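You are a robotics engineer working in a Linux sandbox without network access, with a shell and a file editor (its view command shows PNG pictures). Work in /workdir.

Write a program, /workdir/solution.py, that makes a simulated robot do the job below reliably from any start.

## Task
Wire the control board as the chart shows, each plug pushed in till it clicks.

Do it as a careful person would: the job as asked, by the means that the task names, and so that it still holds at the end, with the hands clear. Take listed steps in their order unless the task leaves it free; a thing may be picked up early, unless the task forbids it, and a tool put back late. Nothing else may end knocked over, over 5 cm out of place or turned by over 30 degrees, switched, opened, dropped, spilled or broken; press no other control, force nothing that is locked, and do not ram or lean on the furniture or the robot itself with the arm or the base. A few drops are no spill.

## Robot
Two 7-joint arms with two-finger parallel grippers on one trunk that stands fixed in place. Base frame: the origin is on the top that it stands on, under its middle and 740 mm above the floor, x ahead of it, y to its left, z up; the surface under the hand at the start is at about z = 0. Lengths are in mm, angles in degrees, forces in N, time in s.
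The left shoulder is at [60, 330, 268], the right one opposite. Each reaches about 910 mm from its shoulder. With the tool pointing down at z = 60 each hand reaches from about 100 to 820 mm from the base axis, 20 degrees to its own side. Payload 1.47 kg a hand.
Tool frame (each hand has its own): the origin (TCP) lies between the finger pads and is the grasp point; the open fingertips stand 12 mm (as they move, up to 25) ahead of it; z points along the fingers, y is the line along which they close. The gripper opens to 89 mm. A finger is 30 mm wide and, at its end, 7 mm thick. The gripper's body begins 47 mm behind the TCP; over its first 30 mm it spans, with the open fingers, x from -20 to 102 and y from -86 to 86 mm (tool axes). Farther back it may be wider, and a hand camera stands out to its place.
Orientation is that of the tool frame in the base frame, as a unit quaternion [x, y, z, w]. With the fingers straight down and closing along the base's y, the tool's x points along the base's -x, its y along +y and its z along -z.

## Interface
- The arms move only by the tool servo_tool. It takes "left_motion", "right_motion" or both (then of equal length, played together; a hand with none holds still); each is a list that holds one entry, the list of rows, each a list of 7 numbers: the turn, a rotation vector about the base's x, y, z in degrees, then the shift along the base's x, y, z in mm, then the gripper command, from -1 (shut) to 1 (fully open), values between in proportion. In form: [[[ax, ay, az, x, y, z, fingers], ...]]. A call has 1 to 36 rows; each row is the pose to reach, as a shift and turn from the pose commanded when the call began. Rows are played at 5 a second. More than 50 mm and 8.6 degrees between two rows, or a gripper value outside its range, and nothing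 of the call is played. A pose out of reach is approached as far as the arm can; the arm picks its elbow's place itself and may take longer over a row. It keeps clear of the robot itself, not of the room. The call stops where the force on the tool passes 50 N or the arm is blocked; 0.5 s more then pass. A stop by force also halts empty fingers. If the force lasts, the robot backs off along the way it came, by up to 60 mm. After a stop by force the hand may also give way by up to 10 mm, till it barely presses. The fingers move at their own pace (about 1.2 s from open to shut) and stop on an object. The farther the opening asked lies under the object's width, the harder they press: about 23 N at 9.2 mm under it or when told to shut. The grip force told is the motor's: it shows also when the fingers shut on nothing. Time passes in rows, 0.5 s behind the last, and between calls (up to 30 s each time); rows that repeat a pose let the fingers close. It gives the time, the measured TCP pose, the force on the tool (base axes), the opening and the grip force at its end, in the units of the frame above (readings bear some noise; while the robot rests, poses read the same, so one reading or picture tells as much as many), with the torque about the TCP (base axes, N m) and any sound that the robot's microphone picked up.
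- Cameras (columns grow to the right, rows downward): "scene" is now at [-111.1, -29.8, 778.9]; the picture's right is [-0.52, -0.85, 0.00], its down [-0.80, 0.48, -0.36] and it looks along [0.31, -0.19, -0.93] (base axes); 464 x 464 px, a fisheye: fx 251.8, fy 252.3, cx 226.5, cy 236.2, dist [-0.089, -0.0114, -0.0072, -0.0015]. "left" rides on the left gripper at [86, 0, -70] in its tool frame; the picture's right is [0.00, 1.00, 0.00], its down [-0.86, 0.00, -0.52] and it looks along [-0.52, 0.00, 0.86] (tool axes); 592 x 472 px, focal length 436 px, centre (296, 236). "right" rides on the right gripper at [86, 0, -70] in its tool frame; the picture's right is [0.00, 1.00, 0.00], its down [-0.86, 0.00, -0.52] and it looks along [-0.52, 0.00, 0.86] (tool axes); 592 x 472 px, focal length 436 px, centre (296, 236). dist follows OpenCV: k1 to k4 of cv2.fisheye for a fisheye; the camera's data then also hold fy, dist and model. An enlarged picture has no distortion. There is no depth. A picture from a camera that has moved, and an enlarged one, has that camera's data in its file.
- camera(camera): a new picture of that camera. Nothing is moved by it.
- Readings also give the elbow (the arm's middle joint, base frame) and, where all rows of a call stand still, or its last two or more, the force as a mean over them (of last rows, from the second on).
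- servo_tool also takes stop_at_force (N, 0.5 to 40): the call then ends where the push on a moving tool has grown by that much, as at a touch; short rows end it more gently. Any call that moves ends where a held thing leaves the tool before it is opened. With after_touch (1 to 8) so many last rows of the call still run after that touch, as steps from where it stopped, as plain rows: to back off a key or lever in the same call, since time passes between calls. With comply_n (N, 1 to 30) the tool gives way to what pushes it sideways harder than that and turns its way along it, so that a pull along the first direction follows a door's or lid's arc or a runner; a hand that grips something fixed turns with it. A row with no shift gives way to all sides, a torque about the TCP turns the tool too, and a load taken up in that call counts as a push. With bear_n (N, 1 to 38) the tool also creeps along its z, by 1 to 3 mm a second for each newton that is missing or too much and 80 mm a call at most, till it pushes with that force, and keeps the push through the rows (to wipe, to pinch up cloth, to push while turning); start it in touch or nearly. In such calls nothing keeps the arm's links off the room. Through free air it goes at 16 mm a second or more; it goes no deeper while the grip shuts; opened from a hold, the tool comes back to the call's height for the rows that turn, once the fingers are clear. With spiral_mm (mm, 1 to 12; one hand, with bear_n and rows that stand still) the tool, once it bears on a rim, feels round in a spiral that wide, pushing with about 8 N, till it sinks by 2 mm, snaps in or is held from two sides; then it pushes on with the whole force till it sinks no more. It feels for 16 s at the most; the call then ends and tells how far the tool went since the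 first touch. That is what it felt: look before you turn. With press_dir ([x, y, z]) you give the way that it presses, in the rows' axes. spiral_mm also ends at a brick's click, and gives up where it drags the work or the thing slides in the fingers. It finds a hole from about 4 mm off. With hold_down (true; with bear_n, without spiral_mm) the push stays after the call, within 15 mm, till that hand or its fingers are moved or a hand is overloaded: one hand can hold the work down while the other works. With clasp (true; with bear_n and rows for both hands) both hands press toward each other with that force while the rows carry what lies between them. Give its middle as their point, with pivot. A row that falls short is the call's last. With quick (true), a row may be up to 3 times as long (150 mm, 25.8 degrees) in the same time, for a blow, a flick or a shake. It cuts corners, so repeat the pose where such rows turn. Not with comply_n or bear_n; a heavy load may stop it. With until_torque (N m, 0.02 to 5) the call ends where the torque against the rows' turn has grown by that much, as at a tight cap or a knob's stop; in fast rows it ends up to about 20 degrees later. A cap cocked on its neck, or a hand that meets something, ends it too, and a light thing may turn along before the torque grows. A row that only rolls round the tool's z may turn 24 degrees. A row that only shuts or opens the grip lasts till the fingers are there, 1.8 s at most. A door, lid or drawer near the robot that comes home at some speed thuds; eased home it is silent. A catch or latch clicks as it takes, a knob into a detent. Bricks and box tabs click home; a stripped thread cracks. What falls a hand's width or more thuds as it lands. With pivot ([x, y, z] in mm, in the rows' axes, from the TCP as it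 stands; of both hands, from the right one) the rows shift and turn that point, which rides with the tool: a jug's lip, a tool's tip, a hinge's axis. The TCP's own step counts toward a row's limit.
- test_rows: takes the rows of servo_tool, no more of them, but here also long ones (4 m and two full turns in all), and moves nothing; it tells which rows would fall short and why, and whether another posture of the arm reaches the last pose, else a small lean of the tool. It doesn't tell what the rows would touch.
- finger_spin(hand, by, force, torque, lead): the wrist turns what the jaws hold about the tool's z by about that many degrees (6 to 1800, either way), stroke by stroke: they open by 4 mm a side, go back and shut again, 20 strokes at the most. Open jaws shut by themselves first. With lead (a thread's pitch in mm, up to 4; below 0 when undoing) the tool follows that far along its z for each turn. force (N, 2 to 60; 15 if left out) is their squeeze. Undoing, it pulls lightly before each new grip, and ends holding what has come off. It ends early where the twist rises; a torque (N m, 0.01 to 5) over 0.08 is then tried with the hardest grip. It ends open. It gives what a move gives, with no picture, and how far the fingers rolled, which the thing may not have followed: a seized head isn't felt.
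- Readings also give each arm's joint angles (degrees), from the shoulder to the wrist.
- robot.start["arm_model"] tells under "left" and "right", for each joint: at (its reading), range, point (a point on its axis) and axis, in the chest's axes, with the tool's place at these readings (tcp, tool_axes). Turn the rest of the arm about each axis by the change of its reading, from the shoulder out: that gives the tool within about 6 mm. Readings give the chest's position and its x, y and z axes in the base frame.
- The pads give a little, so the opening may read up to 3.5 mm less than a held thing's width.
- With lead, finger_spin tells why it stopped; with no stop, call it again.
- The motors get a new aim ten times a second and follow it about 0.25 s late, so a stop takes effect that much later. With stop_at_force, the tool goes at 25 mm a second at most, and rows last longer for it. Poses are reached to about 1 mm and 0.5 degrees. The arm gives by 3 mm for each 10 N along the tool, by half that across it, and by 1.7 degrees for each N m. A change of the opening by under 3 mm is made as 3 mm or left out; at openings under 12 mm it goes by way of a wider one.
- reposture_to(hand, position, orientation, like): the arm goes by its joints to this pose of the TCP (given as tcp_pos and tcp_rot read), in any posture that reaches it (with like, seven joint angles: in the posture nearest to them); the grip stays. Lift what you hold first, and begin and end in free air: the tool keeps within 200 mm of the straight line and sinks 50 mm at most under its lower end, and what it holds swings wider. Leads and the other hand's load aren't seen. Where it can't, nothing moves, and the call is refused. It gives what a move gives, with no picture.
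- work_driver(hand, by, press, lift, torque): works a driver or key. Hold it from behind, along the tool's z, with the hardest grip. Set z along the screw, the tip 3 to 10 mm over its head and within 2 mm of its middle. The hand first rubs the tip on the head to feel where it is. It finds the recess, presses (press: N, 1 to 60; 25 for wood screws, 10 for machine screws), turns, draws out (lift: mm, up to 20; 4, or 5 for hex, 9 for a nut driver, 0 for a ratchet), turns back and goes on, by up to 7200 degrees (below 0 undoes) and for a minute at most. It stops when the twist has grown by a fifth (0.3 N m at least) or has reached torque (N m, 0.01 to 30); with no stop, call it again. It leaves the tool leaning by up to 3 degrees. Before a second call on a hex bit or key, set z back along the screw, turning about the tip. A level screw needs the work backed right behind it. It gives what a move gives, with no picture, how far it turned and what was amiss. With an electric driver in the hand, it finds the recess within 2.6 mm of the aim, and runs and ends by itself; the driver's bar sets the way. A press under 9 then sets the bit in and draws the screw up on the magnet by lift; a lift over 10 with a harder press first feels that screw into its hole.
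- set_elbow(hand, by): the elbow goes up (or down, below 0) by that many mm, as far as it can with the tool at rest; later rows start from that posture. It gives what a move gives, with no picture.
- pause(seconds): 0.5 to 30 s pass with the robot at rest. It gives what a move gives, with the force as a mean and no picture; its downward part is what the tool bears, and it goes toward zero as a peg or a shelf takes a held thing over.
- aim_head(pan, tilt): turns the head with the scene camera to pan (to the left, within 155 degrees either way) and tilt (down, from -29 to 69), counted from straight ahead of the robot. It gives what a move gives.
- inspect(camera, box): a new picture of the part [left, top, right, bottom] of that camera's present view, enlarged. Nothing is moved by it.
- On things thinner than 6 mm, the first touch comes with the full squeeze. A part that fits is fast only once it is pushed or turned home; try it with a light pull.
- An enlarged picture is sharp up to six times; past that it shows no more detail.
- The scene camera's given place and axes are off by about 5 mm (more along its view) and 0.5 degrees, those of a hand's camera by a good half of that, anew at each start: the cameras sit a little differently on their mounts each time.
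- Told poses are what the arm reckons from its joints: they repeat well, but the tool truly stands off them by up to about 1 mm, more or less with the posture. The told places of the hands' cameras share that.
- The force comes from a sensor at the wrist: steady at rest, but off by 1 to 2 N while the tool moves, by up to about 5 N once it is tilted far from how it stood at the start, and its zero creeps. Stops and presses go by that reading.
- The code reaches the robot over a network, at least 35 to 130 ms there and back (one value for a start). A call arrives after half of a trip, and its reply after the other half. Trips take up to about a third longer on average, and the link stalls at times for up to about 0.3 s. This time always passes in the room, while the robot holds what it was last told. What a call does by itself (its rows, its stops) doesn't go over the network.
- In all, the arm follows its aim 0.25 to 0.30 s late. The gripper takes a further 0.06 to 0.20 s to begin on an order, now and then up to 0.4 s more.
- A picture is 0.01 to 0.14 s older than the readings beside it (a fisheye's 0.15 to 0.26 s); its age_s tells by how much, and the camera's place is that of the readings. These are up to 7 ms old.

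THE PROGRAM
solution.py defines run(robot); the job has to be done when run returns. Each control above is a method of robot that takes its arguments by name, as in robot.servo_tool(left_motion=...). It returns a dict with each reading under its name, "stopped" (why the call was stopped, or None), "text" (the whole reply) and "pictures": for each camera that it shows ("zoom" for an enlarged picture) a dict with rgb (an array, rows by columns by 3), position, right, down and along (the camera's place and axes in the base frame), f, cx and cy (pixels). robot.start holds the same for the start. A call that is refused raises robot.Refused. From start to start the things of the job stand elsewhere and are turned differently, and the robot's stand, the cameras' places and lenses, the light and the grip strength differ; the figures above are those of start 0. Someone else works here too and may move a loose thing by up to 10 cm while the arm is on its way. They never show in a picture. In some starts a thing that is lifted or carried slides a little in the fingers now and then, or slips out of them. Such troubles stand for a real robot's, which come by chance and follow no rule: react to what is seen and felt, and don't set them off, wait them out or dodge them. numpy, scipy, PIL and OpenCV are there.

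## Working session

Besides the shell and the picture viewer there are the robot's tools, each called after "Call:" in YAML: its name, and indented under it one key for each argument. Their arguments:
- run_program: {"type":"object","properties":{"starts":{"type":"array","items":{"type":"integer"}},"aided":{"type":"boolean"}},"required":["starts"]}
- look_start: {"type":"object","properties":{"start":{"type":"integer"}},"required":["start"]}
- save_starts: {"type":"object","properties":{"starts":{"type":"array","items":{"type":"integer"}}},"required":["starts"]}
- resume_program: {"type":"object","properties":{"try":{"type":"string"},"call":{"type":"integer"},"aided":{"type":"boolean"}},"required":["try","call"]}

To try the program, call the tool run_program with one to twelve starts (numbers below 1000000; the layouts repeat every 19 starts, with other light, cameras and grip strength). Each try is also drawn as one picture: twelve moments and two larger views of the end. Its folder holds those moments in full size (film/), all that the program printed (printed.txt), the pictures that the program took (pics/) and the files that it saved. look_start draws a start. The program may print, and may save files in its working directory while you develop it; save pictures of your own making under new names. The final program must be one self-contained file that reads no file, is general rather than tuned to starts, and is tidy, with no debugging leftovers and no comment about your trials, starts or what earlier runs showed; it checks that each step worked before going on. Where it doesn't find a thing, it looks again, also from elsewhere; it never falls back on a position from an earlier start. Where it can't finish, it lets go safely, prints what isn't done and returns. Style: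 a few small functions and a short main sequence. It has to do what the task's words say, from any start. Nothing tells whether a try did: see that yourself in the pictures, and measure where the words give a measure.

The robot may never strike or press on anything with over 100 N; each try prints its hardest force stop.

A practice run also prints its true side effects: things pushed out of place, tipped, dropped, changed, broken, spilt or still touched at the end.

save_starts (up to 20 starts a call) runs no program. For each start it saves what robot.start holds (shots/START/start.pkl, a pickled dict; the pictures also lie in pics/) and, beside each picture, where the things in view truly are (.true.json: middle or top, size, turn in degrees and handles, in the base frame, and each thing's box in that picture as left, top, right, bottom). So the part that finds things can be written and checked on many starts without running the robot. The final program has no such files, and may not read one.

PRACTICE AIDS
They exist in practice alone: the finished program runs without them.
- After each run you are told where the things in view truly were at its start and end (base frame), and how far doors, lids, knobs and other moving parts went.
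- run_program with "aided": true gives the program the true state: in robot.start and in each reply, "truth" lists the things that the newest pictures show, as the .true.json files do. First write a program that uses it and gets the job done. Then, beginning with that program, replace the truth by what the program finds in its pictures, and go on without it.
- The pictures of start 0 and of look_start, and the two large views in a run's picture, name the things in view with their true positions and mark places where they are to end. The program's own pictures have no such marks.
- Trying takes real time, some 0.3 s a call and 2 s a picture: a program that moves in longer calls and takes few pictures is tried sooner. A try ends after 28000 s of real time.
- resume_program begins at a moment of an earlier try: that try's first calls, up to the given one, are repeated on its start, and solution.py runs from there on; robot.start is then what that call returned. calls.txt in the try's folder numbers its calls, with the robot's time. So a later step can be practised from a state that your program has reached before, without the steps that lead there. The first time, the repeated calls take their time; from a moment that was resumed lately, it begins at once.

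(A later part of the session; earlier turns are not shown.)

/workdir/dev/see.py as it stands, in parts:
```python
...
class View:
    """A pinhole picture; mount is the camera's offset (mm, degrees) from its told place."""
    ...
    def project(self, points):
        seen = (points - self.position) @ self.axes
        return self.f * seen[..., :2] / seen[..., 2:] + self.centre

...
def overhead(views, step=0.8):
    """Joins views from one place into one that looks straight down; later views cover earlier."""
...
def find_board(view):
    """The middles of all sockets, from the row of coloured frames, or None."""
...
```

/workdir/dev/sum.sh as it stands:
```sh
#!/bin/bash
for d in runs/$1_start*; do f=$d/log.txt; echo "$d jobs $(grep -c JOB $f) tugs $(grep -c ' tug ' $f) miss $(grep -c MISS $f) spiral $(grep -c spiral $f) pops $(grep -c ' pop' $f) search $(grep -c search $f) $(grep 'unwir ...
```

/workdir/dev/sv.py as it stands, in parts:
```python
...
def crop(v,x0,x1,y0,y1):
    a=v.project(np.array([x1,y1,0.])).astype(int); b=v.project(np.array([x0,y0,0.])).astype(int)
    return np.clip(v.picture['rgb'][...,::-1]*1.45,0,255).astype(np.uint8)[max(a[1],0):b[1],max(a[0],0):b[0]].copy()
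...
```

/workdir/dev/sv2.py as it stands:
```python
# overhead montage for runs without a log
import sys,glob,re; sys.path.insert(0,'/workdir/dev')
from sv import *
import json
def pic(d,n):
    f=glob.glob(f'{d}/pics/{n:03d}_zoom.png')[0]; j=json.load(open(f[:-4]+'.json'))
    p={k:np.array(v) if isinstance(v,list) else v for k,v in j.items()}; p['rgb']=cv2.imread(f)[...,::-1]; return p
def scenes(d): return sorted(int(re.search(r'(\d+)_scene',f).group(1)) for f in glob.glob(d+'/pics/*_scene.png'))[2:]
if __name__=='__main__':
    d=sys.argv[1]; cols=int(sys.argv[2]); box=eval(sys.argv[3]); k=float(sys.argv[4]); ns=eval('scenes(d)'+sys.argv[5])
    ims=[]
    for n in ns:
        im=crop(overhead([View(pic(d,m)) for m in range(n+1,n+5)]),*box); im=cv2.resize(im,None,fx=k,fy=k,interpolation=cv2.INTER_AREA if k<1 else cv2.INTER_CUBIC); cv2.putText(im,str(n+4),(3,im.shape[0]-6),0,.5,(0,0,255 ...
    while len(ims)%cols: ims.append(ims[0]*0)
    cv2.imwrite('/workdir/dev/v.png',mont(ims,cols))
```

Call:
run_program:
  starts: [87,106,76,77,70,86,84,82,80,74,71,78]

```text
start 87: the program ran to its end; ended at 1062 s after 735 calls; force stops 0; side effects: none; picture: runs/030_start87/film.png
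truly, at the start (base frame, mm): blue network lead middle [258.0, 236.0, 3.0]; orange lamp lead middle [281.0, 159.0, 3.0]; orange lamp plug middle [367.0, 191.0, 6.0], turned -84.0 degrees; orange lamp plug middle [369.0, 148.0, 6.0], turned -84.0 degrees; yellow bus lead middle [228.0, 26.0, 3.0]; yellow bus lead middle [304.0, 69.0, 3.0]; yellow bus plug middle [394.0, 62.0, 6.0], turned -108.0 degrees; yellow bus plug middle [380.0, 22.0, 6.0], turned -108.0 degrees; yellow bus lead middle [278.0, -57.0, 3.0]; yellow bus plug middle [365.0, -38.0, 6.0], turned -91.0 degrees; yellow bus plug middle [365.0, -80.0, 6.0], turned -91.0 degrees; yellow bus lead middle [233.0, -168.0, 3.0]; yellow bus lead middle [279.0, -320.0, 3.0]; yellow bus plug middle [362.0, -283.0, 6.0], turned -53.0 degrees; wiring chart middle [657.0, 9.0, 133.0], turned -89.0 degrees; white middle plate middle [470.0, -470.0, 15.0], turned -80.0 degrees
truly, at the end (base frame, mm): blue network lead middle [353.0, 236.0, 16.0]; blue network plug middle [440.0, 182.0, 27.0], turned -90.0 degrees; orange lamp lead middle [353.0, 188.0, 14.0]; orange lamp plug middle [439.0, 231.0, 27.0], turned -90.0 degrees; orange lamp plug middle [439.0, 145.0, 27.0], turned -90.0 degrees; yellow bus lead middle [354.0, -18.0, 19.0]; yellow bus plug middle [438.0, 30.0, 27.0], turned -90.0 degrees; yellow bus plug middle [438.0, -79.0, 27.0], turned -91.0 degrees; yellow bus lead middle [358.0, 64.0, 16.0]; yellow bus plug middle [438.0, 108.0, 27.0], turned -90.0 degrees; yellow bus plug middle [438.0, 66.0, 27.0], turned -90.0 degrees; yellow bus lead middle [354.0, -61.0, 15.0]; yellow bus plug middle [438.0, -7.0, 27.0], turned -89.0 degrees; yellow bus plug middle [438.0, -116.0, 27.0], turned -90.0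 degrees; yellow bus lead middle [354.0, -98.0, 16.0]; yellow bus plug middle [438.0, -43.0, 27.0], turned -89.0 degrees
 735 unwired []
real 899 cpu 97

start 106: the program ran to its end; ended at 1094 s after 765 calls; force stops 0; side effects: none; picture: runs/030_start106/film.png
truly, at the start (base frame, mm): blue network lead middle [258.0, 236.0, 3.0]; blue network plug middle [331.0, 289.0, 6.0], turned -67.0 degrees; blue network plug middle [349.0, 251.0, 6.0], turned -67.0 degrees; orange lamp lead middle [281.0, 159.0, 3.0]; orange lamp plug middle [367.0, 191.0, 6.0], turned -84.0 degrees; orange lamp plug middle [369.0, 148.0, 6.0], turned -84.0 degrees; yellow bus lead middle [228.0, 26.0, 3.0]; yellow bus plug middle [313.0, 55.0, 6.0], turned -84.0 degrees; yellow bus plug middle [318.0, 13.0, 6.0], turned -85.0 degrees; yellow bus lead middle [304.0, 69.0, 3.0]; yellow bus plug middle [394.0, 62.0, 6.0], turned -108.0 degrees; yellow bus plug middle [380.0, 22.0, 6.0], turned -108.0 degrees; yellow bus lead middle [278.0, -57.0, 3.0]; yellow bus plug middle [365.0, -38.0, 6.0], turned -91.0 degrees; yellow bus plug middle [365.0, -80.0, 6.0], turned -91.0 degrees; yellow bus lead middle [233.0, -168.0, 3.0]
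truly, at the end (base frame, mm): blue network lead middle [353.0, 236.0, 16.0]; blue network plug middle [440.0, 182.0, 27.0], turned -90.0 degrees; orange lamp lead middle [352.0, 188.0, 15.0]; orange lamp plug middle [439.0, 231.0, 27.0], turned -90.0 degrees; orange lamp plug middle [439.0, 145.0, 27.0], turned -90.0 degrees; yellow bus lead middle [354.0, -18.0, 19.0]; yellow bus plug middle [438.0, 30.0, 27.0], turned -89.0 degrees; yellow bus plug middle [438.0, -79.0, 27.0], turned -91.0 degrees; yellow bus lead middle [357.0, 64.0, 16.0]; yellow bus plug middle [438.0, 108.0, 27.0], turned -90.0 degrees; yellow bus plug middle [438.0, 66.0, 27.0], turned -89.0 degrees; yellow bus lead middle [354.0, -61.0, 15.0]; yellow bus plug middle [438.0, -7.0, 27.0], turned -89.0 degrees; yellow bus plug middle [438.0, -116.0, 27.0], turned -91.0 degrees; yellow bus lead middle [353.0, -98.0, 16.0]; yellow bus plug middle [438.0, -43.0, 27.0], turned -89.0 degrees
 765 unwired []
real 913 cpu 101

start 76: the program ran to its end; ended at 1091 s after 802 calls; force stops 0; side effects: none; picture: runs/030_start76/film.png
truly, at the start (base frame, mm): blue network lead middle [211.0, 183.0, 4.0]; orange lamp lead middle [214.0, 129.0, 4.0]; yellow bus lead middle [221.0, 45.0, 3.0]; yellow bus lead middle [195.0, -40.0, 3.0]; yellow bus lead middle [289.0, -88.0, 3.0]; yellow bus plug middle [347.0, -18.0, 6.0], turned -84.0 degrees; yellow bus plug middle [351.0, -60.0, 6.0], turned -84.0 degrees; yellow bus lead middle [241.0, -206.0, 3.0]; yellow bus plug middle [329.0, -189.0, 6.0], turned -93.0 degrees; yellow bus plug middle [327.0, -231.0, 6.0], turned -93.0 degrees; yellow bus lead middle [265.0, -291.0, 3.0]; yellow bus plug middle [355.0,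 -292.0, 6.0], turned -104.0 degrees; yellow bus plug middle [344.0, -333.0, 6.0], turned -104.0 degrees; wiring chart middle [611.0, -147.0, 133.0], turned -91.0 degrees; red roller middle [295.0, -468.0, 18.0], turned -90.0 degrees; red roller middle [247.0, -468.0, 18.0], turned -90.0 degrees
truly, at the end (base frame, mm): blue network lead middle [304.0, 180.0, 19.0]; blue network plug middle [390.0, 132.0, 27.0], turned -90.0 degrees; orange lamp lead middle [310.0, 126.0, 16.0]; orange lamp plug middle [389.0, 181.0, 27.0], turned -89.0 degrees; orange lamp plug middle [389.0, 95.0, 27.0], turned -90.0 degrees; yellow bus lead middle [302.0, 37.0, 15.0]; yellow bus plug middle [388.0, 58.0, 27.0], turned -90.0 degrees; yellow bus plug middle [388.0, 16.0, 27.0], turned -90.0 degrees; yellow bus lead middle [305.0, -103.0, 17.0]; yellow bus plug middle [388.0, -57.0, 27.0], turned -90.0 degrees; yellow bus plug middle [388.0, -165.0, 27.0], turned -91.0 degrees; yellow bus lead middle [309.0, -92.0, 16.0]; yellow bus plug middle [388.0, -20.0, 27.0], turned -90.0 degrees; yellow bus plug middle [388.0, -130.0, 27.0], turned -90.0 degrees; yellow bus lead middle [305.0, -138.0, 16.0]; yellow bus plug middle [388.0, -93.0, 27.0], turned -90.0 degrees
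 802 unwired []
real 945 cpu 109

start 77: the program ran to its end; ended at 52 s after 40 calls; force stops 0; side effects: none; picture: runs/030_start77/film.png
truly, at the start (base frame, mm): blue network lead middle [253.0, 290.0, 3.0]; orange lamp lead middle [171.0, 131.0, 3.0]; yellow bus lead middle [261.0, 121.0, 5.0]; yellow bus lead middle [263.0, -10.0, 3.0]; yellow bus plug middle [346.0, 22.0, 6.0], turned -80.0 degrees; yellow bus plug middle [353.0, -19.0, 6.0], turned -80.0 degrees; yellow bus lead middle [190.0, -84.0, 3.0]; yellow bus lead middle [238.0, -163.0, 3.0]; yellow bus lead middle [214.0, -238.0, 3.0]; wiring chart middle [609.0, 83.0, 133.0], turned -92.0 degrees; white middle plate middle [420.0, -470.0, 15.0], turned -80.0 degrees; red roller middle [247.0, -418.0, 18.0], turned -90.0 degrees; red roller middle [295.0, -466.0, 18.0], turned -90.0 degrees; left roller board middle [270.0, -465.0, 5.0], turned -90.0 degrees; red roller middle [247.0, -466.0, 18.0], turned -90.0 degrees
truly, at the end (base frame, mm): blue network lead middle [253.0, 290.0, 3.0]; orange lamp lead middle [171.0, 131.0, 3.0]; orange lamp plug middle [261.0, 143.0, 6.0], turned -96.0 degrees; orange lamp plug middle [257.0, 101.0, 6.0], turned -96.0 degrees; yellow bus lead middle [261.0, 121.0, 5.0]; yellow bus plug middle [346.0, 146.0, 6.0], turned -85.0 degrees; yellow bus plug middle [349.0, 104.0, 6.0], turned -85.0 degrees; yellow bus lead middle [263.0, -10.0, 3.0]; yellow bus plug middle [346.0, 22.0, 6.0], turned -80.0 degrees; yellow bus plug middle [353.0, -19.0, 6.0], turned -80.0 degrees; yellow bus lead middle [190.0, -84.0, 3.0]; yellow bus plug middle [270.0, -44.0, 6.0], turned -77.0 degrees; yellow bus plug middle [279.0, -85.0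, 6.0], turned -77.0 degrees; yellow bus lead middle [238.0, -163.0, 3.0]; yellow bus plug middle [325.0, -143.0, 6.0], turned -90.0 degrees; yellow bus plug middle [325.0, -185.0, 6.0], turned -90.0 degrees
  ret = _var(a, axis=axis, dtype=dtype, out=out, ddof=ddof,
  arrmean = um.true_divide(arrmean, div, out=arrmean,
  ret = ret.dtype.type(ret / rcount)
  40 unwired [(0, 2), (1, 3), (4, 5), (6, 9), (7, 10), (8, 11), (12, 13)]
real 45 cpu 5

start 70: the program ran to its end; ended at 1118 s after 779 calls; force stops 0; side effects: none; picture: runs/030_start70/film.png
truly, at the start (base frame, mm): blue network lead middle [202.0, 266.0, 3.0]; blue network plug middle [294.0, 277.0, 6.0], turned -96.0 degrees; blue network plug middle [288.0, 236.0, 6.0], turned -97.0 degrees; orange lamp lead middle [301.0, 232.0, 3.0]; orange lamp plug middle [389.0, 251.0, 6.0], turned -91.0 degrees; orange lamp plug middle [388.0, 209.0, 6.0], turned -91.0 degrees; yellow bus lead middle [318.0, 149.0, 3.0]; yellow bus plug middle [407.0, 160.0, 6.0], turned -97.0 degrees; yellow bus plug middle [402.0, 118.0, 6.0], turned -97.0 degrees; yellow bus lead middle [293.0, 69.0, 3.0]; yellow bus plug middle [382.0, 78.0, 6.0], turned -98.0 degrees; yellow bus plug middle [377.0, 36.0, 6.0], turned -98.0 degrees; yellow bus lead middle [297.0, -35.0, 3.0]; yellow bus plug middle [385.0, -13.0, 6.0], turned -88.0 degrees; yellow bus plug middle [383.0, -52.0, 6.0], turned -88.0 degrees; yellow bus lead middle [292.0, -114.0, 3.0]
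truly, at the end (base frame, mm): blue network lead middle [365.0, 284.0, 21.0]; blue network plug middle [440.0, 232.0, 27.0], turned -90.0 degrees; orange lamp lead middle [353.0, 238.0, 14.0]; orange lamp plug middle [439.0, 195.0, 27.0], turned -90.0 degrees; yellow bus lead middle [352.0, 137.0, 15.0]; yellow bus plug middle [438.0, 158.0, 27.0], turned -90.0 degrees; yellow bus plug middle [438.0, 116.0, 27.0], turned -90.0 degrees; yellow bus lead middle [353.0, 24.0, 18.0]; yellow bus plug middle [438.0, 80.0, 27.0], turned -90.0 degrees; yellow bus plug middle [438.0, -30.0, 27.0], turned -90.0 degrees; yellow bus lead middle [354.0, -11.0, 15.0]; yellow bus plug middle [438.0, 43.0, 27.0], turned -90.0 degrees; yellow bus plug middle [438.0, -66.0, 27.0], turned -90.0 degrees; yellow bus lead middle [354.0, -47.0, 16.0]; yellow bus plug middle [438.0, 7.0, 27.0], turned -89.0 degrees; yellow bus plug middle [438.0, -103.0, 27.0], turned -90.0 degrees
 779 unwired []
real 917 cpu 101

start 86: the program ran to its end; ended at 1710 s after 1199 calls; force stops 0; side effects: none; picture: runs/030_start86/film.png
truly, at the start (base frame, mm): blue network lead middle [302.0, 292.0, 3.0]; blue network plug middle [390.0, 266.0, 6.0], turned -119.0 degrees; blue network plug middle [369.0, 230.0, 6.0], turned -119.0 degrees; orange lamp lead middle [297.0, 128.0, 3.0]; orange lamp plug middle [383.0, 158.0, 6.0], turned -84.0 degrees; orange lamp plug middle [387.0, 116.0, 6.0], turned -84.0 degrees; yellow bus lead middle [258.0, 66.0, 3.0]; yellow bus lead middle [315.0, 0.0, 3.0]; yellow bus plug middle [405.0, 4.0, 6.0], turned -101.0 degrees; yellow bus plug middle [397.0, -37.0, 6.0], turned -101.0 degrees; yellow bus lead middle [228.0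, -71.0, 3.0]; yellow bus lead middle [227.0, -234.0, 4.0]; yellow bus lead middle [311.0, -229.0, 3.0]; yellow bus plug middle [400.0, -215.0, 6.0], turned -94.0 degrees; yellow bus plug middle [396.0, -257.0, 6.0], turned -94.0 degrees; wiring chart middle [663.0, -11.0, 133.0], turned -86.0 degrees
truly, at the end (base frame, mm): blue network lead middle [353.0, 186.0, 16.0]; blue network plug middle [440.0, 132.0, 27.0], turned -90.0 degrees; orange lamp lead middle [353.0, 138.0, 15.0]; orange lamp plug middle [439.0, 181.0, 27.0], turned -90.0 degrees; orange lamp plug middle [439.0, 95.0, 27.0], turned -90.0 degrees; yellow bus lead middle [352.0, 37.0, 15.0]; yellow bus plug middle [438.0, 58.0, 27.0], turned -90.0 degrees; yellow bus plug middle [438.0, 16.0, 27.0], turned -90.0 degrees; yellow bus lead middle [353.0, -76.0, 20.0]; yellow bus plug middle [438.0, -20.0, 27.0], turned -89.0 degrees; yellow bus plug middle [438.0, -129.0, 27.0], turned -91.0 degrees; yellow bus lead middle [354.0, -111.0, 14.0]; yellow bus plug middle [438.0, -57.0, 27.0], turned -89.0 degrees; yellow bus plug middle [438.0, -166.0, 27.0], turned -91.0 degrees; yellow bus lead middle [355.0, -159.0, 22.0]; yellow bus plug middle [438.0, -93.0, 27.0], turned -89.0 degrees
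1199 unwired []
real 1374 cpu 187

start 84: the program ran to its end; ended at 1098 s after 773 calls; force stops 0; side effects: none; picture: runs/030_start84/film.png
truly, at the start (base frame, mm): blue network lead middle [207.0, 234.0, 3.0]; blue network plug middle [277.0, 295.0, 6.0], turned -60.0 degrees; blue network plug middle [294.0, 257.0, 6.0], turned -61.0 degrees; orange lamp lead middle [187.0, 171.0, 4.0]; orange lamp plug middle [277.0, 189.0, 6.0], turned -90.0 degrees; orange lamp plug middle [273.0, 150.0, 6.0], turned -90.0 degrees; yellow bus lead middle [247.0, 111.0, 3.0]; yellow bus plug middle [333.0, 136.0, 6.0], turned -88.0 degrees; yellow bus plug middle [335.0, 94.0, 6.0], turned -88.0 degrees; yellow bus lead middle [230.0, 10.0, 3.0]; yellow bus plug middle [318.0, 29.0, 6.0], turned -92.0 degrees; yellow bus plug middle [317.0, -14.0, 6.0], turned -92.0 degrees; yellow bus lead middle [236.0, -93.0, 3.0]; yellow bus plug middle [314.0, -49.0, 6.0], turned -74.0 degrees; yellow bus plug middle [325.0, -90.0, 6.0], turned -74.0 degrees; yellow bus lead middle [178.0, -180.0, 3.0]
truly, at the end (base frame, mm): blue network lead middle [303.0, 236.0, 16.0]; blue network plug middle [390.0, 182.0, 27.0], turned -90.0 degrees; orange lamp lead middle [302.0, 188.0, 15.0]; orange lamp plug middle [389.0, 231.0, 27.0], turned -90.0 degrees; orange lamp plug middle [389.0, 145.0, 27.0], turned -90.0 degrees; yellow bus lead middle [302.0, 87.0, 15.0]; yellow bus plug middle [388.0, 108.0, 27.0], turned -90.0 degrees; yellow bus plug middle [388.0, 66.0, 27.0], turned -90.0 degrees; yellow bus lead middle [303.0, -25.0, 18.0]; yellow bus plug middle [388.0, 30.0, 27.0], turned -90.0 degrees; yellow bus plug middle [388.0, -80.0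, 27.0], turned -90.0 degrees; yellow bus lead middle [304.0, -61.0, 14.0]; yellow bus plug middle [388.0, -7.0, 27.0], turned -90.0 degrees; yellow bus plug middle [388.0, -116.0, 27.0], turned -90.0 degrees; yellow bus lead middle [304.0, -98.0, 16.0]; yellow bus plug middle [388.0, -43.0, 27.0], turned -90.0 degrees
 773 unwired []
real 896 cpu 106

start 82: the program ran to its end; ended at 1559 s after 1098 calls; force stops 0; side effects: none; picture: runs/030_start82/film.png
truly, at the start (base frame, mm): blue network lead middle [244.0, 276.0, 3.0]; blue network plug middle [330.0, 246.0, 6.0], turned -122.0 degrees; blue network plug middle [308.0, 211.0, 6.0], turned -122.0 degrees; orange lamp lead middle [209.0, 155.0, 3.0]; yellow bus lead middle [233.0, -19.0, 4.0]; yellow bus lead middle [245.0, -50.0, 4.0]; yellow bus plug middle [332.0, -28.0, 7.0], turned -88.0 degrees; yellow bus plug middle [332.0, -69.0, 6.0], turned -88.0 degrees; yellow bus lead middle [212.0, -116.0, 3.0]; yellow bus plug middle [302.0, -108.0, 6.0], turned -99.0 degrees; yellow bus plug middle [295.0, -150.0, 6.0], turned -99.0 degrees; yellow bus lead middle [209.0, -228.0, 3.0]; yellow bus plug middle [299.0, -229.0, 6.0], turned -77.0 degrees; yellow bus lead middle [250.0, -330.0, 3.0]; yellow bus plug middle [332.0, -293.0, 6.0], turned -79.0 degrees; yellow bus plug middle [340.0, -334.0, 6.0], turned -79.0 degrees
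truly, at the end (base frame, mm): blue network lead middle [303.0, 186.0, 17.0]; blue network plug middle [390.0, 132.0, 27.0], turned -90.0 degrees; orange lamp lead middle [302.0, 138.0, 15.0]; orange lamp plug middle [389.0, 181.0, 27.0], turned -90.0 degrees; orange lamp plug middle [389.0, 95.0, 27.0], turned -90.0 degrees; yellow bus lead middle [303.0, 36.0, 15.0]; yellow bus plug middle [388.0, 58.0, 27.0], turned -90.0 degrees; yellow bus plug middle [388.0, 16.0, 27.0], turned -90.0 degrees; yellow bus lead middle [303.0, -77.0, 18.0]; yellow bus plug middle [388.0, -20.0, 27.0], turned -89.0 degrees; yellow bus plug middle [388.0, -130.0, 27.0], turned -90.0 degrees; yellow bus lead middle [304.0, -111.0, 14.0]; yellow bus plug middle [388.0, -57.0, 27.0], turned -90.0 degrees; yellow bus plug middle [388.0, -166.0, 27.0], turned -90.0 degrees; yellow bus lead middle [304.0, -148.0, 16.0]; yellow bus plug middle [388.0, -93.0, 27.0], turned -90.0 degrees
1098 unwired []
real 1247 cpu 161

start 80: the program ran to its end; ended at 1129 s after 814 calls; force stops 0; side effects: none; picture: runs/030_start80/film.png
truly, at the start (base frame, mm): blue network lead middle [294.0, 358.0, 3.0]; blue network plug middle [383.0, 381.0, 6.0], turned -89.0 degrees; blue network plug middle [384.0, 339.0, 6.0], turned -89.0 degrees; orange lamp lead middle [308.0, 230.0, 4.0]; orange lamp plug middle [399.0, 243.0, 6.0], turned -94.0 degrees; orange lamp plug middle [392.0, 213.0, 6.0], turned -87.0 degrees; yellow bus lead middle [281.0, 175.0, 5.0]; yellow bus plug middle [368.0, 163.0, 6.0], turned -112.0 degrees; yellow bus plug middle [356.0, 123.0, 6.0], turned -111.0 degrees; yellow bus lead middle [285.0, 13.0, 3.0]; yellow bus plug middle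 [374.0, 36.0, 6.0], turned -58.0 degrees; yellow bus lead middle [276.0, -29.0, 9.0]; yellow bus lead middle [206.0, -56.0, 4.0]; yellow bus lead middle [232.0, -184.0, 3.0]; wiring chart middle [669.0, 66.0, 133.0], turned -88.0 degrees; white middle plate middle [470.0, -420.0, 15.0], turned -80.0 degrees
truly, at the end (base frame, mm): blue network lead middle [353.0, 286.0, 16.0]; blue network plug middle [440.0, 232.0, 27.0], turned -90.0 degrees; orange lamp lead middle [354.0, 227.0, 15.0]; orange lamp plug middle [439.0, 195.0, 27.0], turned -90.0 degrees; yellow bus lead middle [353.0, 152.0, 18.0]; yellow bus plug middle [438.0, 159.0, 27.0], turned -91.0 degrees; yellow bus plug middle [438.0, 116.0, 27.0], turned -90.0 degrees; yellow bus lead middle [353.0, 28.0, 17.0]; yellow bus plug middle [438.0, 80.0, 27.0], turned -90.0 degrees; yellow bus plug middle [438.0, -30.0, 27.0], turned -90.0 degrees; yellow bus lead middle [357.0, -4.0, 19.0]; yellow bus plug middle [438.0, 43.0, 27.0], turned -90.0 degrees; yellow bus plug middle [438.0, -66.0, 27.0], turned -91.0 degrees; yellow bus lead middle [354.0, -47.0, 15.0]; yellow bus plug middle [438.0, 7.0, 28.0], turned -89.0 degrees; yellow bus plug middle [438.0, -102.0, 27.0], turned -91.0 degrees
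 814 unwired []
real 947 cpu 109

start 74: the program ran to its end; ended at 1228 s after 809 calls; force stops 0; side effects: none; picture: runs/030_start74/film.png
truly, at the start (base frame, mm): blue network lead middle [292.0, 293.0, 3.0]; blue network plug middle [383.0, 275.0, 6.0], turned -62.0 degrees; orange lamp lead middle [234.0, 266.0, 3.0]; yellow bus lead middle [248.0, 131.0, 3.0]; yellow bus plug middle [336.0, 116.0, 6.0], turned -87.0 degrees; yellow bus lead middle [314.0, 83.0, 3.0]; yellow bus plug middle [406.0, 93.0, 6.0], turned -107.0 degrees; yellow bus plug middle [394.0, 53.0, 6.0], turned -107.0 degrees; yellow bus lead middle [286.0, -22.0, 3.0]; yellow bus plug middle [371.0, 7.0, 6.0], turned -84.0 degrees; yellow bus plug middle [375.0, -34.0, 6.0], turned -84.0 degrees; yellow bus lead middle [318.0, -104.0, 3.0]; yellow bus plug middle [402.0, -70.0, 6.0], turned -82.0 degrees; yellow bus plug middle [408.0, -112.0, 6.0], turned -82.0 degrees; yellow bus lead middle [324.0, -250.0, 3.0]; yellow bus plug middle [409.0, -222.0, 6.0], turned -85.0 degrees
truly, at the end (base frame, mm): blue network lead middle [358.0, 304.0, 16.0]; blue network plug middle [440.0, 232.0, 27.0], turned -90.0 degrees; orange lamp lead middle [352.0, 239.0, 14.0]; orange lamp plug middle [438.0, 195.0, 27.0], turned -90.0 degrees; yellow bus lead middle [352.0, 137.0, 15.0]; yellow bus plug middle [438.0, 158.0, 27.0], turned -90.0 degrees; yellow bus plug middle [438.0, 116.0, 27.0], turned -90.0 degrees; yellow bus lead middle [354.0, 16.0, 20.0]; yellow bus plug middle [438.0, 79.0, 28.0], turned -89.0 degrees; yellow bus plug middle [438.0, -30.0, 27.0], turned -90.0 degrees; yellow bus lead middle [354.0, -11.0, 15.0]; yellow bus plug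 middle [438.0, 43.0, 27.0], turned -89.0 degrees; yellow bus plug middle [438.0, -65.0, 27.0], turned -91.0 degrees; yellow bus lead middle [353.0, -49.0, 16.0]; yellow bus plug middle [437.0, 6.0, 28.0], turned -87.0 degrees; yellow bus plug middle [438.0, -103.0, 27.0], turned -90.0 degrees
 809 unwired []
real 987 cpu 106

start 71: the program ran to its end; ended at 1193 s after 851 calls; force stops 0; side effects: none; picture: runs/030_start71/film.png
truly, at the start (base frame, mm): blue network lead middle [242.0, 242.0, 3.0]; blue network plug middle [319.0, 291.0, 6.0], turned -70.0 degrees; orange lamp lead middle [234.0, 158.0, 3.0]; yellow bus lead middle [258.0, 85.0, 3.0]; yellow bus lead middle [257.0, -41.0, 5.0]; yellow bus plug middle [344.0, -14.0, 6.0], turned -60.0 degrees; yellow bus lead middle [258.0, -72.0, 23.0]; yellow bus plug middle [332.0, -107.0, 10.0], turned 157.0 degrees; yellow bus plug middle [330.0, -122.0, 7.0], turned -75.0 degrees; yellow bus lead middle [180.0, -141.0, 3.0]; yellow bus lead middle [205.0, -292.0, 3.0]; wiring chart middle [625.0, 82.0, 133.0], turned -89.0 degrees; white middle plate middle [420.0, -470.0, 15.0], turned -80.0 degrees; left roller board middle [270.0, -465.0, 5.0], turned -90.0 degrees
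truly, at the end (base frame, mm): blue network lead middle [303.0, 236.0, 16.0]; blue network plug middle [390.0, 182.0, 27.0], turned -90.0 degrees; orange lamp lead middle [302.0, 188.0, 15.0]; orange lamp plug middle [389.0, 231.0, 27.0], turned -90.0 degrees; orange lamp plug middle [389.0, 145.0, 27.0], turned -90.0 degrees; yellow bus lead middle [302.0, 87.0, 15.0]; yellow bus plug middle [388.0, 108.0, 27.0], turned -90.0 degrees; yellow bus plug middle [388.0, 66.0, 27.0], turned -90.0 degrees; yellow bus lead middle [304.0, -30.0, 21.0]; yellow bus plug middle [388.0, 30.0, 27.0], turned -90.0 degrees; yellow bus plug middle [388.0, -80.0, 27.0], turned -90.0 degrees; yellow bus lead middle [314.0, -76.0, 17.0]; yellow bus plug middle [388.0, -7.0, 27.0], turned -89.0 degrees; yellow bus plug middle [388.0, -116.0, 27.0], turned -90.0 degrees; yellow bus lead middle [303.0, -105.0, 17.0]; yellow bus plug middle [387.0, -44.0, 27.0], turned -86.0 degrees
 851 unwired []
real 985 cpu 119

start 78: the program ran to its end; ended at 1283 s after 922 calls; force stops 0; side effects: none; picture: runs/030_start78/film.png
truly, at the start (base frame, mm): blue network lead middle [289.0, 364.0, 3.0]; blue network plug middle [377.0, 389.0, 6.0], turned -87.0 degrees; blue network plug middle [380.0, 347.0, 6.0], turned -87.0 degrees; orange lamp lead middle [248.0, 288.0, 3.0]; orange lamp plug middle [336.0, 310.0, 6.0], turned -90.0 degrees; orange lamp plug middle [337.0, 268.0, 6.0], turned -90.0 degrees; yellow bus lead middle [231.0, 173.0, 3.0]; yellow bus plug middle [317.0, 196.0, 6.0], turned -89.0 degrees; yellow bus plug middle [318.0, 154.0, 6.0], turned -89.0 degrees; yellow bus lead middle [315.0, 120.0, 3.0]; yellow bus plug middle [398.0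, 157.0, 6.0], turned -84.0 degrees; yellow bus plug middle [403.0, 115.0, 6.0], turned -84.0 degrees; yellow bus lead middle [317.0, 19.0, 3.0]; yellow bus plug middle [403.0, 44.0, 6.0], turned -87.0 degrees; yellow bus plug middle [405.0, 2.0, 6.0], turned -87.0 degrees; yellow bus lead middle [276.0, -69.0, 3.0]
truly, at the end (base frame, mm): blue network lead middle [353.0, 336.0, 17.0]; blue network plug middle [440.0, 390.0, 27.0], turned -90.0 degrees; blue network plug middle [440.0, 282.0, 27.0], turned -90.0 degrees; orange lamp lead middle [353.0, 288.0, 15.0]; orange lamp plug middle [439.0, 331.0, 27.0], turned -90.0 degrees; orange lamp plug middle [439.0, 245.0, 27.0], turned -90.0 degrees; yellow bus lead middle [352.0, 187.0, 15.0]; yellow bus plug middle [438.0, 208.0, 27.0], turned -90.0 degrees; yellow bus plug middle [438.0, 166.0, 27.0], turned -90.0 degrees; yellow bus lead middle [354.0, 71.0, 18.0]; yellow bus plug middle [438.0, 130.0, 27.0], turned -90.0 degrees; yellow bus plug middle [438.0, 20.0, 27.0], turned -90.0 degrees; yellow bus lead middle [354.0, 39.0, 15.0]; yellow bus plug middle [438.0, 93.0, 27.0], turned -90.0 degrees; yellow bus plug middle [438.0, -16.0, 27.0], turned -90.0 degrees; yellow bus lead middle [354.0, 2.0, 16.0]
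 922 unwired []
real 966 cpu 115
```

```bash
cd /workdir && dev/sum.sh 030; cat runs/030_start77/log.txt | cut -c1-250; ls runs/030_start77/pics | head -40
```

```text
runs/030_start106 jobs 23 tugs 0 miss 2 spiral 2 pops 0 search 0  765 unwired [] real 913 cpu 101
runs/030_start70 jobs 23 tugs 0 miss 3 spiral 3 pops 0 search 0  779 unwired [] real 917 cpu 101
runs/030_start71 jobs 27 tugs 2 miss 1 spiral 1 pops 0 search 0  851 unwired [] real 985 cpu 119
runs/030_start74 jobs 24 tugs 0 miss 4 spiral 4 pops 0 search 0  809 unwired [] real 987 cpu 106
runs/030_start76 jobs 25 tugs 0 miss 0 spiral 0 pops 0 search 0  802 unwired [] real 945 cpu 109
runs/030_start77 jobs 0 tugs 0 miss 0 spiral 0 pops 0 search 0   40 unwired [(0, 2), (1, 3), (4, 5), (6, 9), (7, 10), (8, 11), (12, 13)] real 45 cpu 5
runs/030_start78 jobs 23 tugs 0 miss 0 spiral 0 pops 0 search 21  922 unwired [] real 966 cpu 115
runs/030_start80 jobs 25 tugs 0 miss 2 spiral 2 pops 0 search 0  814 unwired [] real 947 cpu 109
runs/030_start82 jobs 38 tugs 6 miss 2 spiral 2 pops 0 search 0 1098 unwired [] real 1247 cpu 161
       488 SETBACK the fingers met something
       785 SETBACK the fingers met something
runs/030_start84 jobs 24 tugs 0 miss 0 spiral 0 pops 0 search 0  773 unwired [] real 896 cpu 106
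runs/030_start86 jobs 44 tugs 16 miss 3 spiral 3 pops 3 search 0 1199 unwired [] real 1374 cpu 187
       561 SETBACK a cable drew tight
       574 SETBACK the fingers met something
       589 SETBACK the fingers did not shut on it
       658 SETBACK the fingers met something
       703 SETBACK the fingers met something
       753 SETBACK the fingers did not shut on it
       823 SETBACK the fingers did not shut on it
       839 SETBACK the fingers did not shut on it
       855 SETBACK the fingers did not shut on it
       871 SETBACK the fingers did not shut on it
runs/030_start87 jobs 22 tugs 0 miss 1 spiral 1 pops 0 search 0  735 unwired [] real 899 cpu 97
  27 calib left 21 0.2 [ -2.2  -0.1   0.3   0.3   0.2  -0.  399.3 291.2]
  40 calib right 0 nan [  0.   0.   0.   0.   0.   0. 417. 302.]
Cannot go on: the right hand's camera does not make out the sockets
Not wired: RADIO NET to CONTROLLER NET
Not wired: LAMP IN to CONTROLLER LAMP
Not wired: CONTROLLER BUS to DRIVER 1 IN
Not wired: DRIVER 1 OUT to DRIVER 3 IN
Not wired: DRIVER 2 IN to DRIVER 3 OUT
Not wired: DRIVER 2 OUT to DRIVER 4 IN
Not wired: DRIVER 4 OUT to POWER HUB BUS
  40 unwired [(0, 2), (1, 3), (4, 5), (6, 9), (7, 10), (8, 11), (12, 13)]
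real 45 cpu 5
000_left.json
000_left.png
000_right.json
000_right.png
000_scene.json
000_scene.png
013_scene.json
013_scene.png
014_zoom.json
014_zoom.png
015_zoom.json
015_zoom.png
016_zoom.json
016_zoom.png
017_zoom.json
017_zoom.png
020_left.json
020_left.png
023_left.json
023_left.png
025_left.json
025_left.png
027_left.json
027_left.png
030_left.json
030_left.png
036_right.json
036_right.png
038_right.json
038_right.png
041_right.json
041_right.png
043_right.json
043_right.png
045_right.json
045_right.png
```

```bash
cd /workdir && cat > /tmp/a.py <<'E'
import sys,json,glob; sys.path.insert(0,'/workdir/dev')
from sv2 import *
d='runs/030_start77'
v=overhead([View(pic(d,m)) for m in range(14,18)]); S=find_board(v); print(S[[0,-1]])
rgb=v.picture['rgb']
for q in v.project(S): cv2.circle(rgb,tuple(q.round().astype(int).tolist()),1,(255,0,0),-1)
a=crop(v,300,500,-330,400); ims=[]
for n in (36,41,45):
    f=f'{d}/pics/{n:03d}_right.png'; j=json.load(open(f[:-4]+'.json')); p={k:np.array(x) if isinstance(x,list) else x for k,x in j.items()}; im=cv2.imread(f)
    for q in View(p).project(S): cv2.circle(im,tuple(q.round().astype(int).tolist()),3,(0,0,255),-1)
    ims.append(im)
b=np.hstack(ims); a=cv2.resize(a,(b.shape[1],a.shape[0]*b.shape[1]//a.shape[1])); cv2.imwrite('dev/v.png',np.vstack([a,b]))
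E
python3 /tmp/a.py; grep -h "MISS" -B1 -A2 runs/030_start{70,74,80}/log.txt | grep -v "^--" | cut -c1-170 | head -44
```

```text
[[ 417.  302.   27.]
 [ 417. -241.   27.]]
 353   held yellow[7.2, -0.1, -21.4, 0.0, 0.3, 0.0]/0.98 d [-0.3 -0.5  1.1  0.   0.3  0. ] 1.0 hole [ 0.1 -0.1] 0.92
 357     push 1.2/6,-2,-0 1.5/13,-3,2 MISS
 360   held yellow[6.9, -0.6, -20.4, 0.0, 0.6, 0.0]/1.00 d [-0.1 -0.2 -0.1  0.1 -0.2  0. ] 1.0 hole [-0.1 -0.2] 0.91
      !! 363 servo_tool [] stopped in row 3 (right hand): it sank and bears again, or is held from two sides; the commanded pos None
 363     spiral [ 8.  -0.2  2.3] 
 369     push 4.1/-0,-0,0 4.4/7,-2,2 5.2/13,-3,3 5.7/19,-5,4 6.0/22,-6,5 8.1/28,-8,7 MISS
 372   held yellow[6.8, -0.8, -20.5, 0.0, 0.4, 0.0]/1.00 d [-0.3  0.4  0.2 -0.   0.8  0. ] 1.0 hole [ 0.1 -0.2] 0.91
      !! 375 servo_tool [] stopped in row 3 (right hand): it sank and bears again, or is held from two sides; the commanded pos None
 741   held blue[6.7, 0.2, -19.8, 0.0, -14.3, 0.0]/0.94 d [ 0.8 -1.  -1.2  0.   0.6 -0. ] 0.98 hole [-2.  -0.3] 0.8
 753     push 2.7/2,-1,-1 4.0/6,-2,0 6.0/7,-1,-0 6.2/14,-1,3 6.4/20,-1,6 7.5/24,-1,7 7.7/28,-0,8 MISS
 756   held blue[7.3, -0.8, -21.1, 0.0, -13.7, 0.0]/0.98 d [ 0.2  0.2  0.3  0.  -0.2  0. ] 1.0 hole [-1.9  0. ] 0.79
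      !! 760 servo_tool [] stopped in row 3 (left hand): it sank and bears again, or is held from two sides; the commanded pose None
 313   held yellow[7.6, 0.1, -20.7, 0.0, 0.4, 0.0]/0.98 d [-1.1  0.3  1.  -0.1 -0.   0. ] 1.0 hole [ 0.1 -0.2] 0.9
 317     push 0.5/9,-2,3 1.3/12,-3,4 MISS
 320   held yellow[6.5, 0.3, -19.7, 0.0, 0.4, 0.0]/1.00 d [ 0.4  0.4  0.1 -0.  -0.3  0. ] 1.0 hole [0.3 0.1] 0.9
 323     spiral [7.2 0.2 0.9] 
 388   held yellow[6.8, 0.1, -20.5, 0.0, 0.3, 0.0]/0.98 d [-0.8  0.3  1.2 -0.1  0.  -0. ] 1.0 hole [ 0.  -0.2] 0.92
 392     push 1.1/7,-2,2 1.4/14,-4,5 MISS
 395   held yellow[6.1, 0.4, -19.3, 0.0, 0.3, 0.0]/1.00 d [-0.   0.2 -0.1  0.  -0.2  0. ] 1.0 hole [ 0.  -0.2] 0.91
 398     spiral [ 7.2 -0.9  1. ] 
 533   held yellow[6.8, 0.2, -20.8, 0.0, 0.1, 0.0]/0.97 d [-0.5  0.1  1.1 -0.1 -0.3  0. ] 1.0 hole [0.  0.1] 0.92
 537     push 1.2/9,-2,3 1.5/14,-3,4 MISS
 540   held yellow[6.3, 0.3, -19.7, 0.0, -0.2, 0.0]/1.00 d [-0.1  0.4  0.   0.1 -0.4  0. ] 1.0 hole [ 0.  -0.2] 0.91
      !! 546 servo_tool [] stopped in row 3 (right hand): it sank and bears again, or is held from two sides; the commanded pos None
 577   held yellow[7.3, -0.0, -20.5, 0.0, -0.0, 0.0]/0.97 d [-0.7 -0.6  1.   0.1  0.1 -0. ] 1.0 hole [-0.1 -0.3] 0.91
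 581     push 0.6/9,2,4 1.0/13,3,4 MISS
 584   held yellow[6.6, -0.6, -19.4, 0.0, 0.1, 0.0]/1.00 d [-0.1  0.1 -0.1  0.  -0.2 -0. ] 1.0 hole [-0.1 -0.3] 0.91
 588     spiral [7.6 0.2 1. ] 
 407   held yellow[7.4, 0.2, -20.9, 0.0, 0.3, 0.0]/0.90 d [-1.9 -0.7  0.8  0.  -0.2 -0. ] 1.0 hole [ 0.  -0.7] 0.92
 411     push 0.8/9,-3,2 1.2/14,-4,4 MISS
 414   held yellow[5.5, -0.5, -20.2, 0.0, 0.1, 0.0]/1.00 d [ 0.1 -0.1 -0.   0.1  0.2 -0. ] 1.0 hole [-0.2 -0.3] 0.92
      !! 417 servo_tool [] stopped in row 3 (right hand): it sank and bears again, or is held from two sides; the commanded pos None
 547   held yellow[7.7, -0.8, -20.9, 0.0, -0.0, 0.0]/0.92 d [-1.   0.4  0.6  0.   0.3 -0. ] 1.0 hole [ 0.1 -0.5] 0.88
 552     push 0.8/8,-2,2 1.3/14,-3,4 MISS
 555   held yellow[6.6, -0.4, -20.3, 0.0, 0.2, 0.0]/1.00 d [ 0.1 -0.1 -0.2  0.  -0.5  0. ] 1.0 hole [-0.1 -0.6] 0.93
      !! 558 servo_tool [] stopped in row 3 (right hand): it sank and bears again, or is held from two sides; the commanded pos None
```

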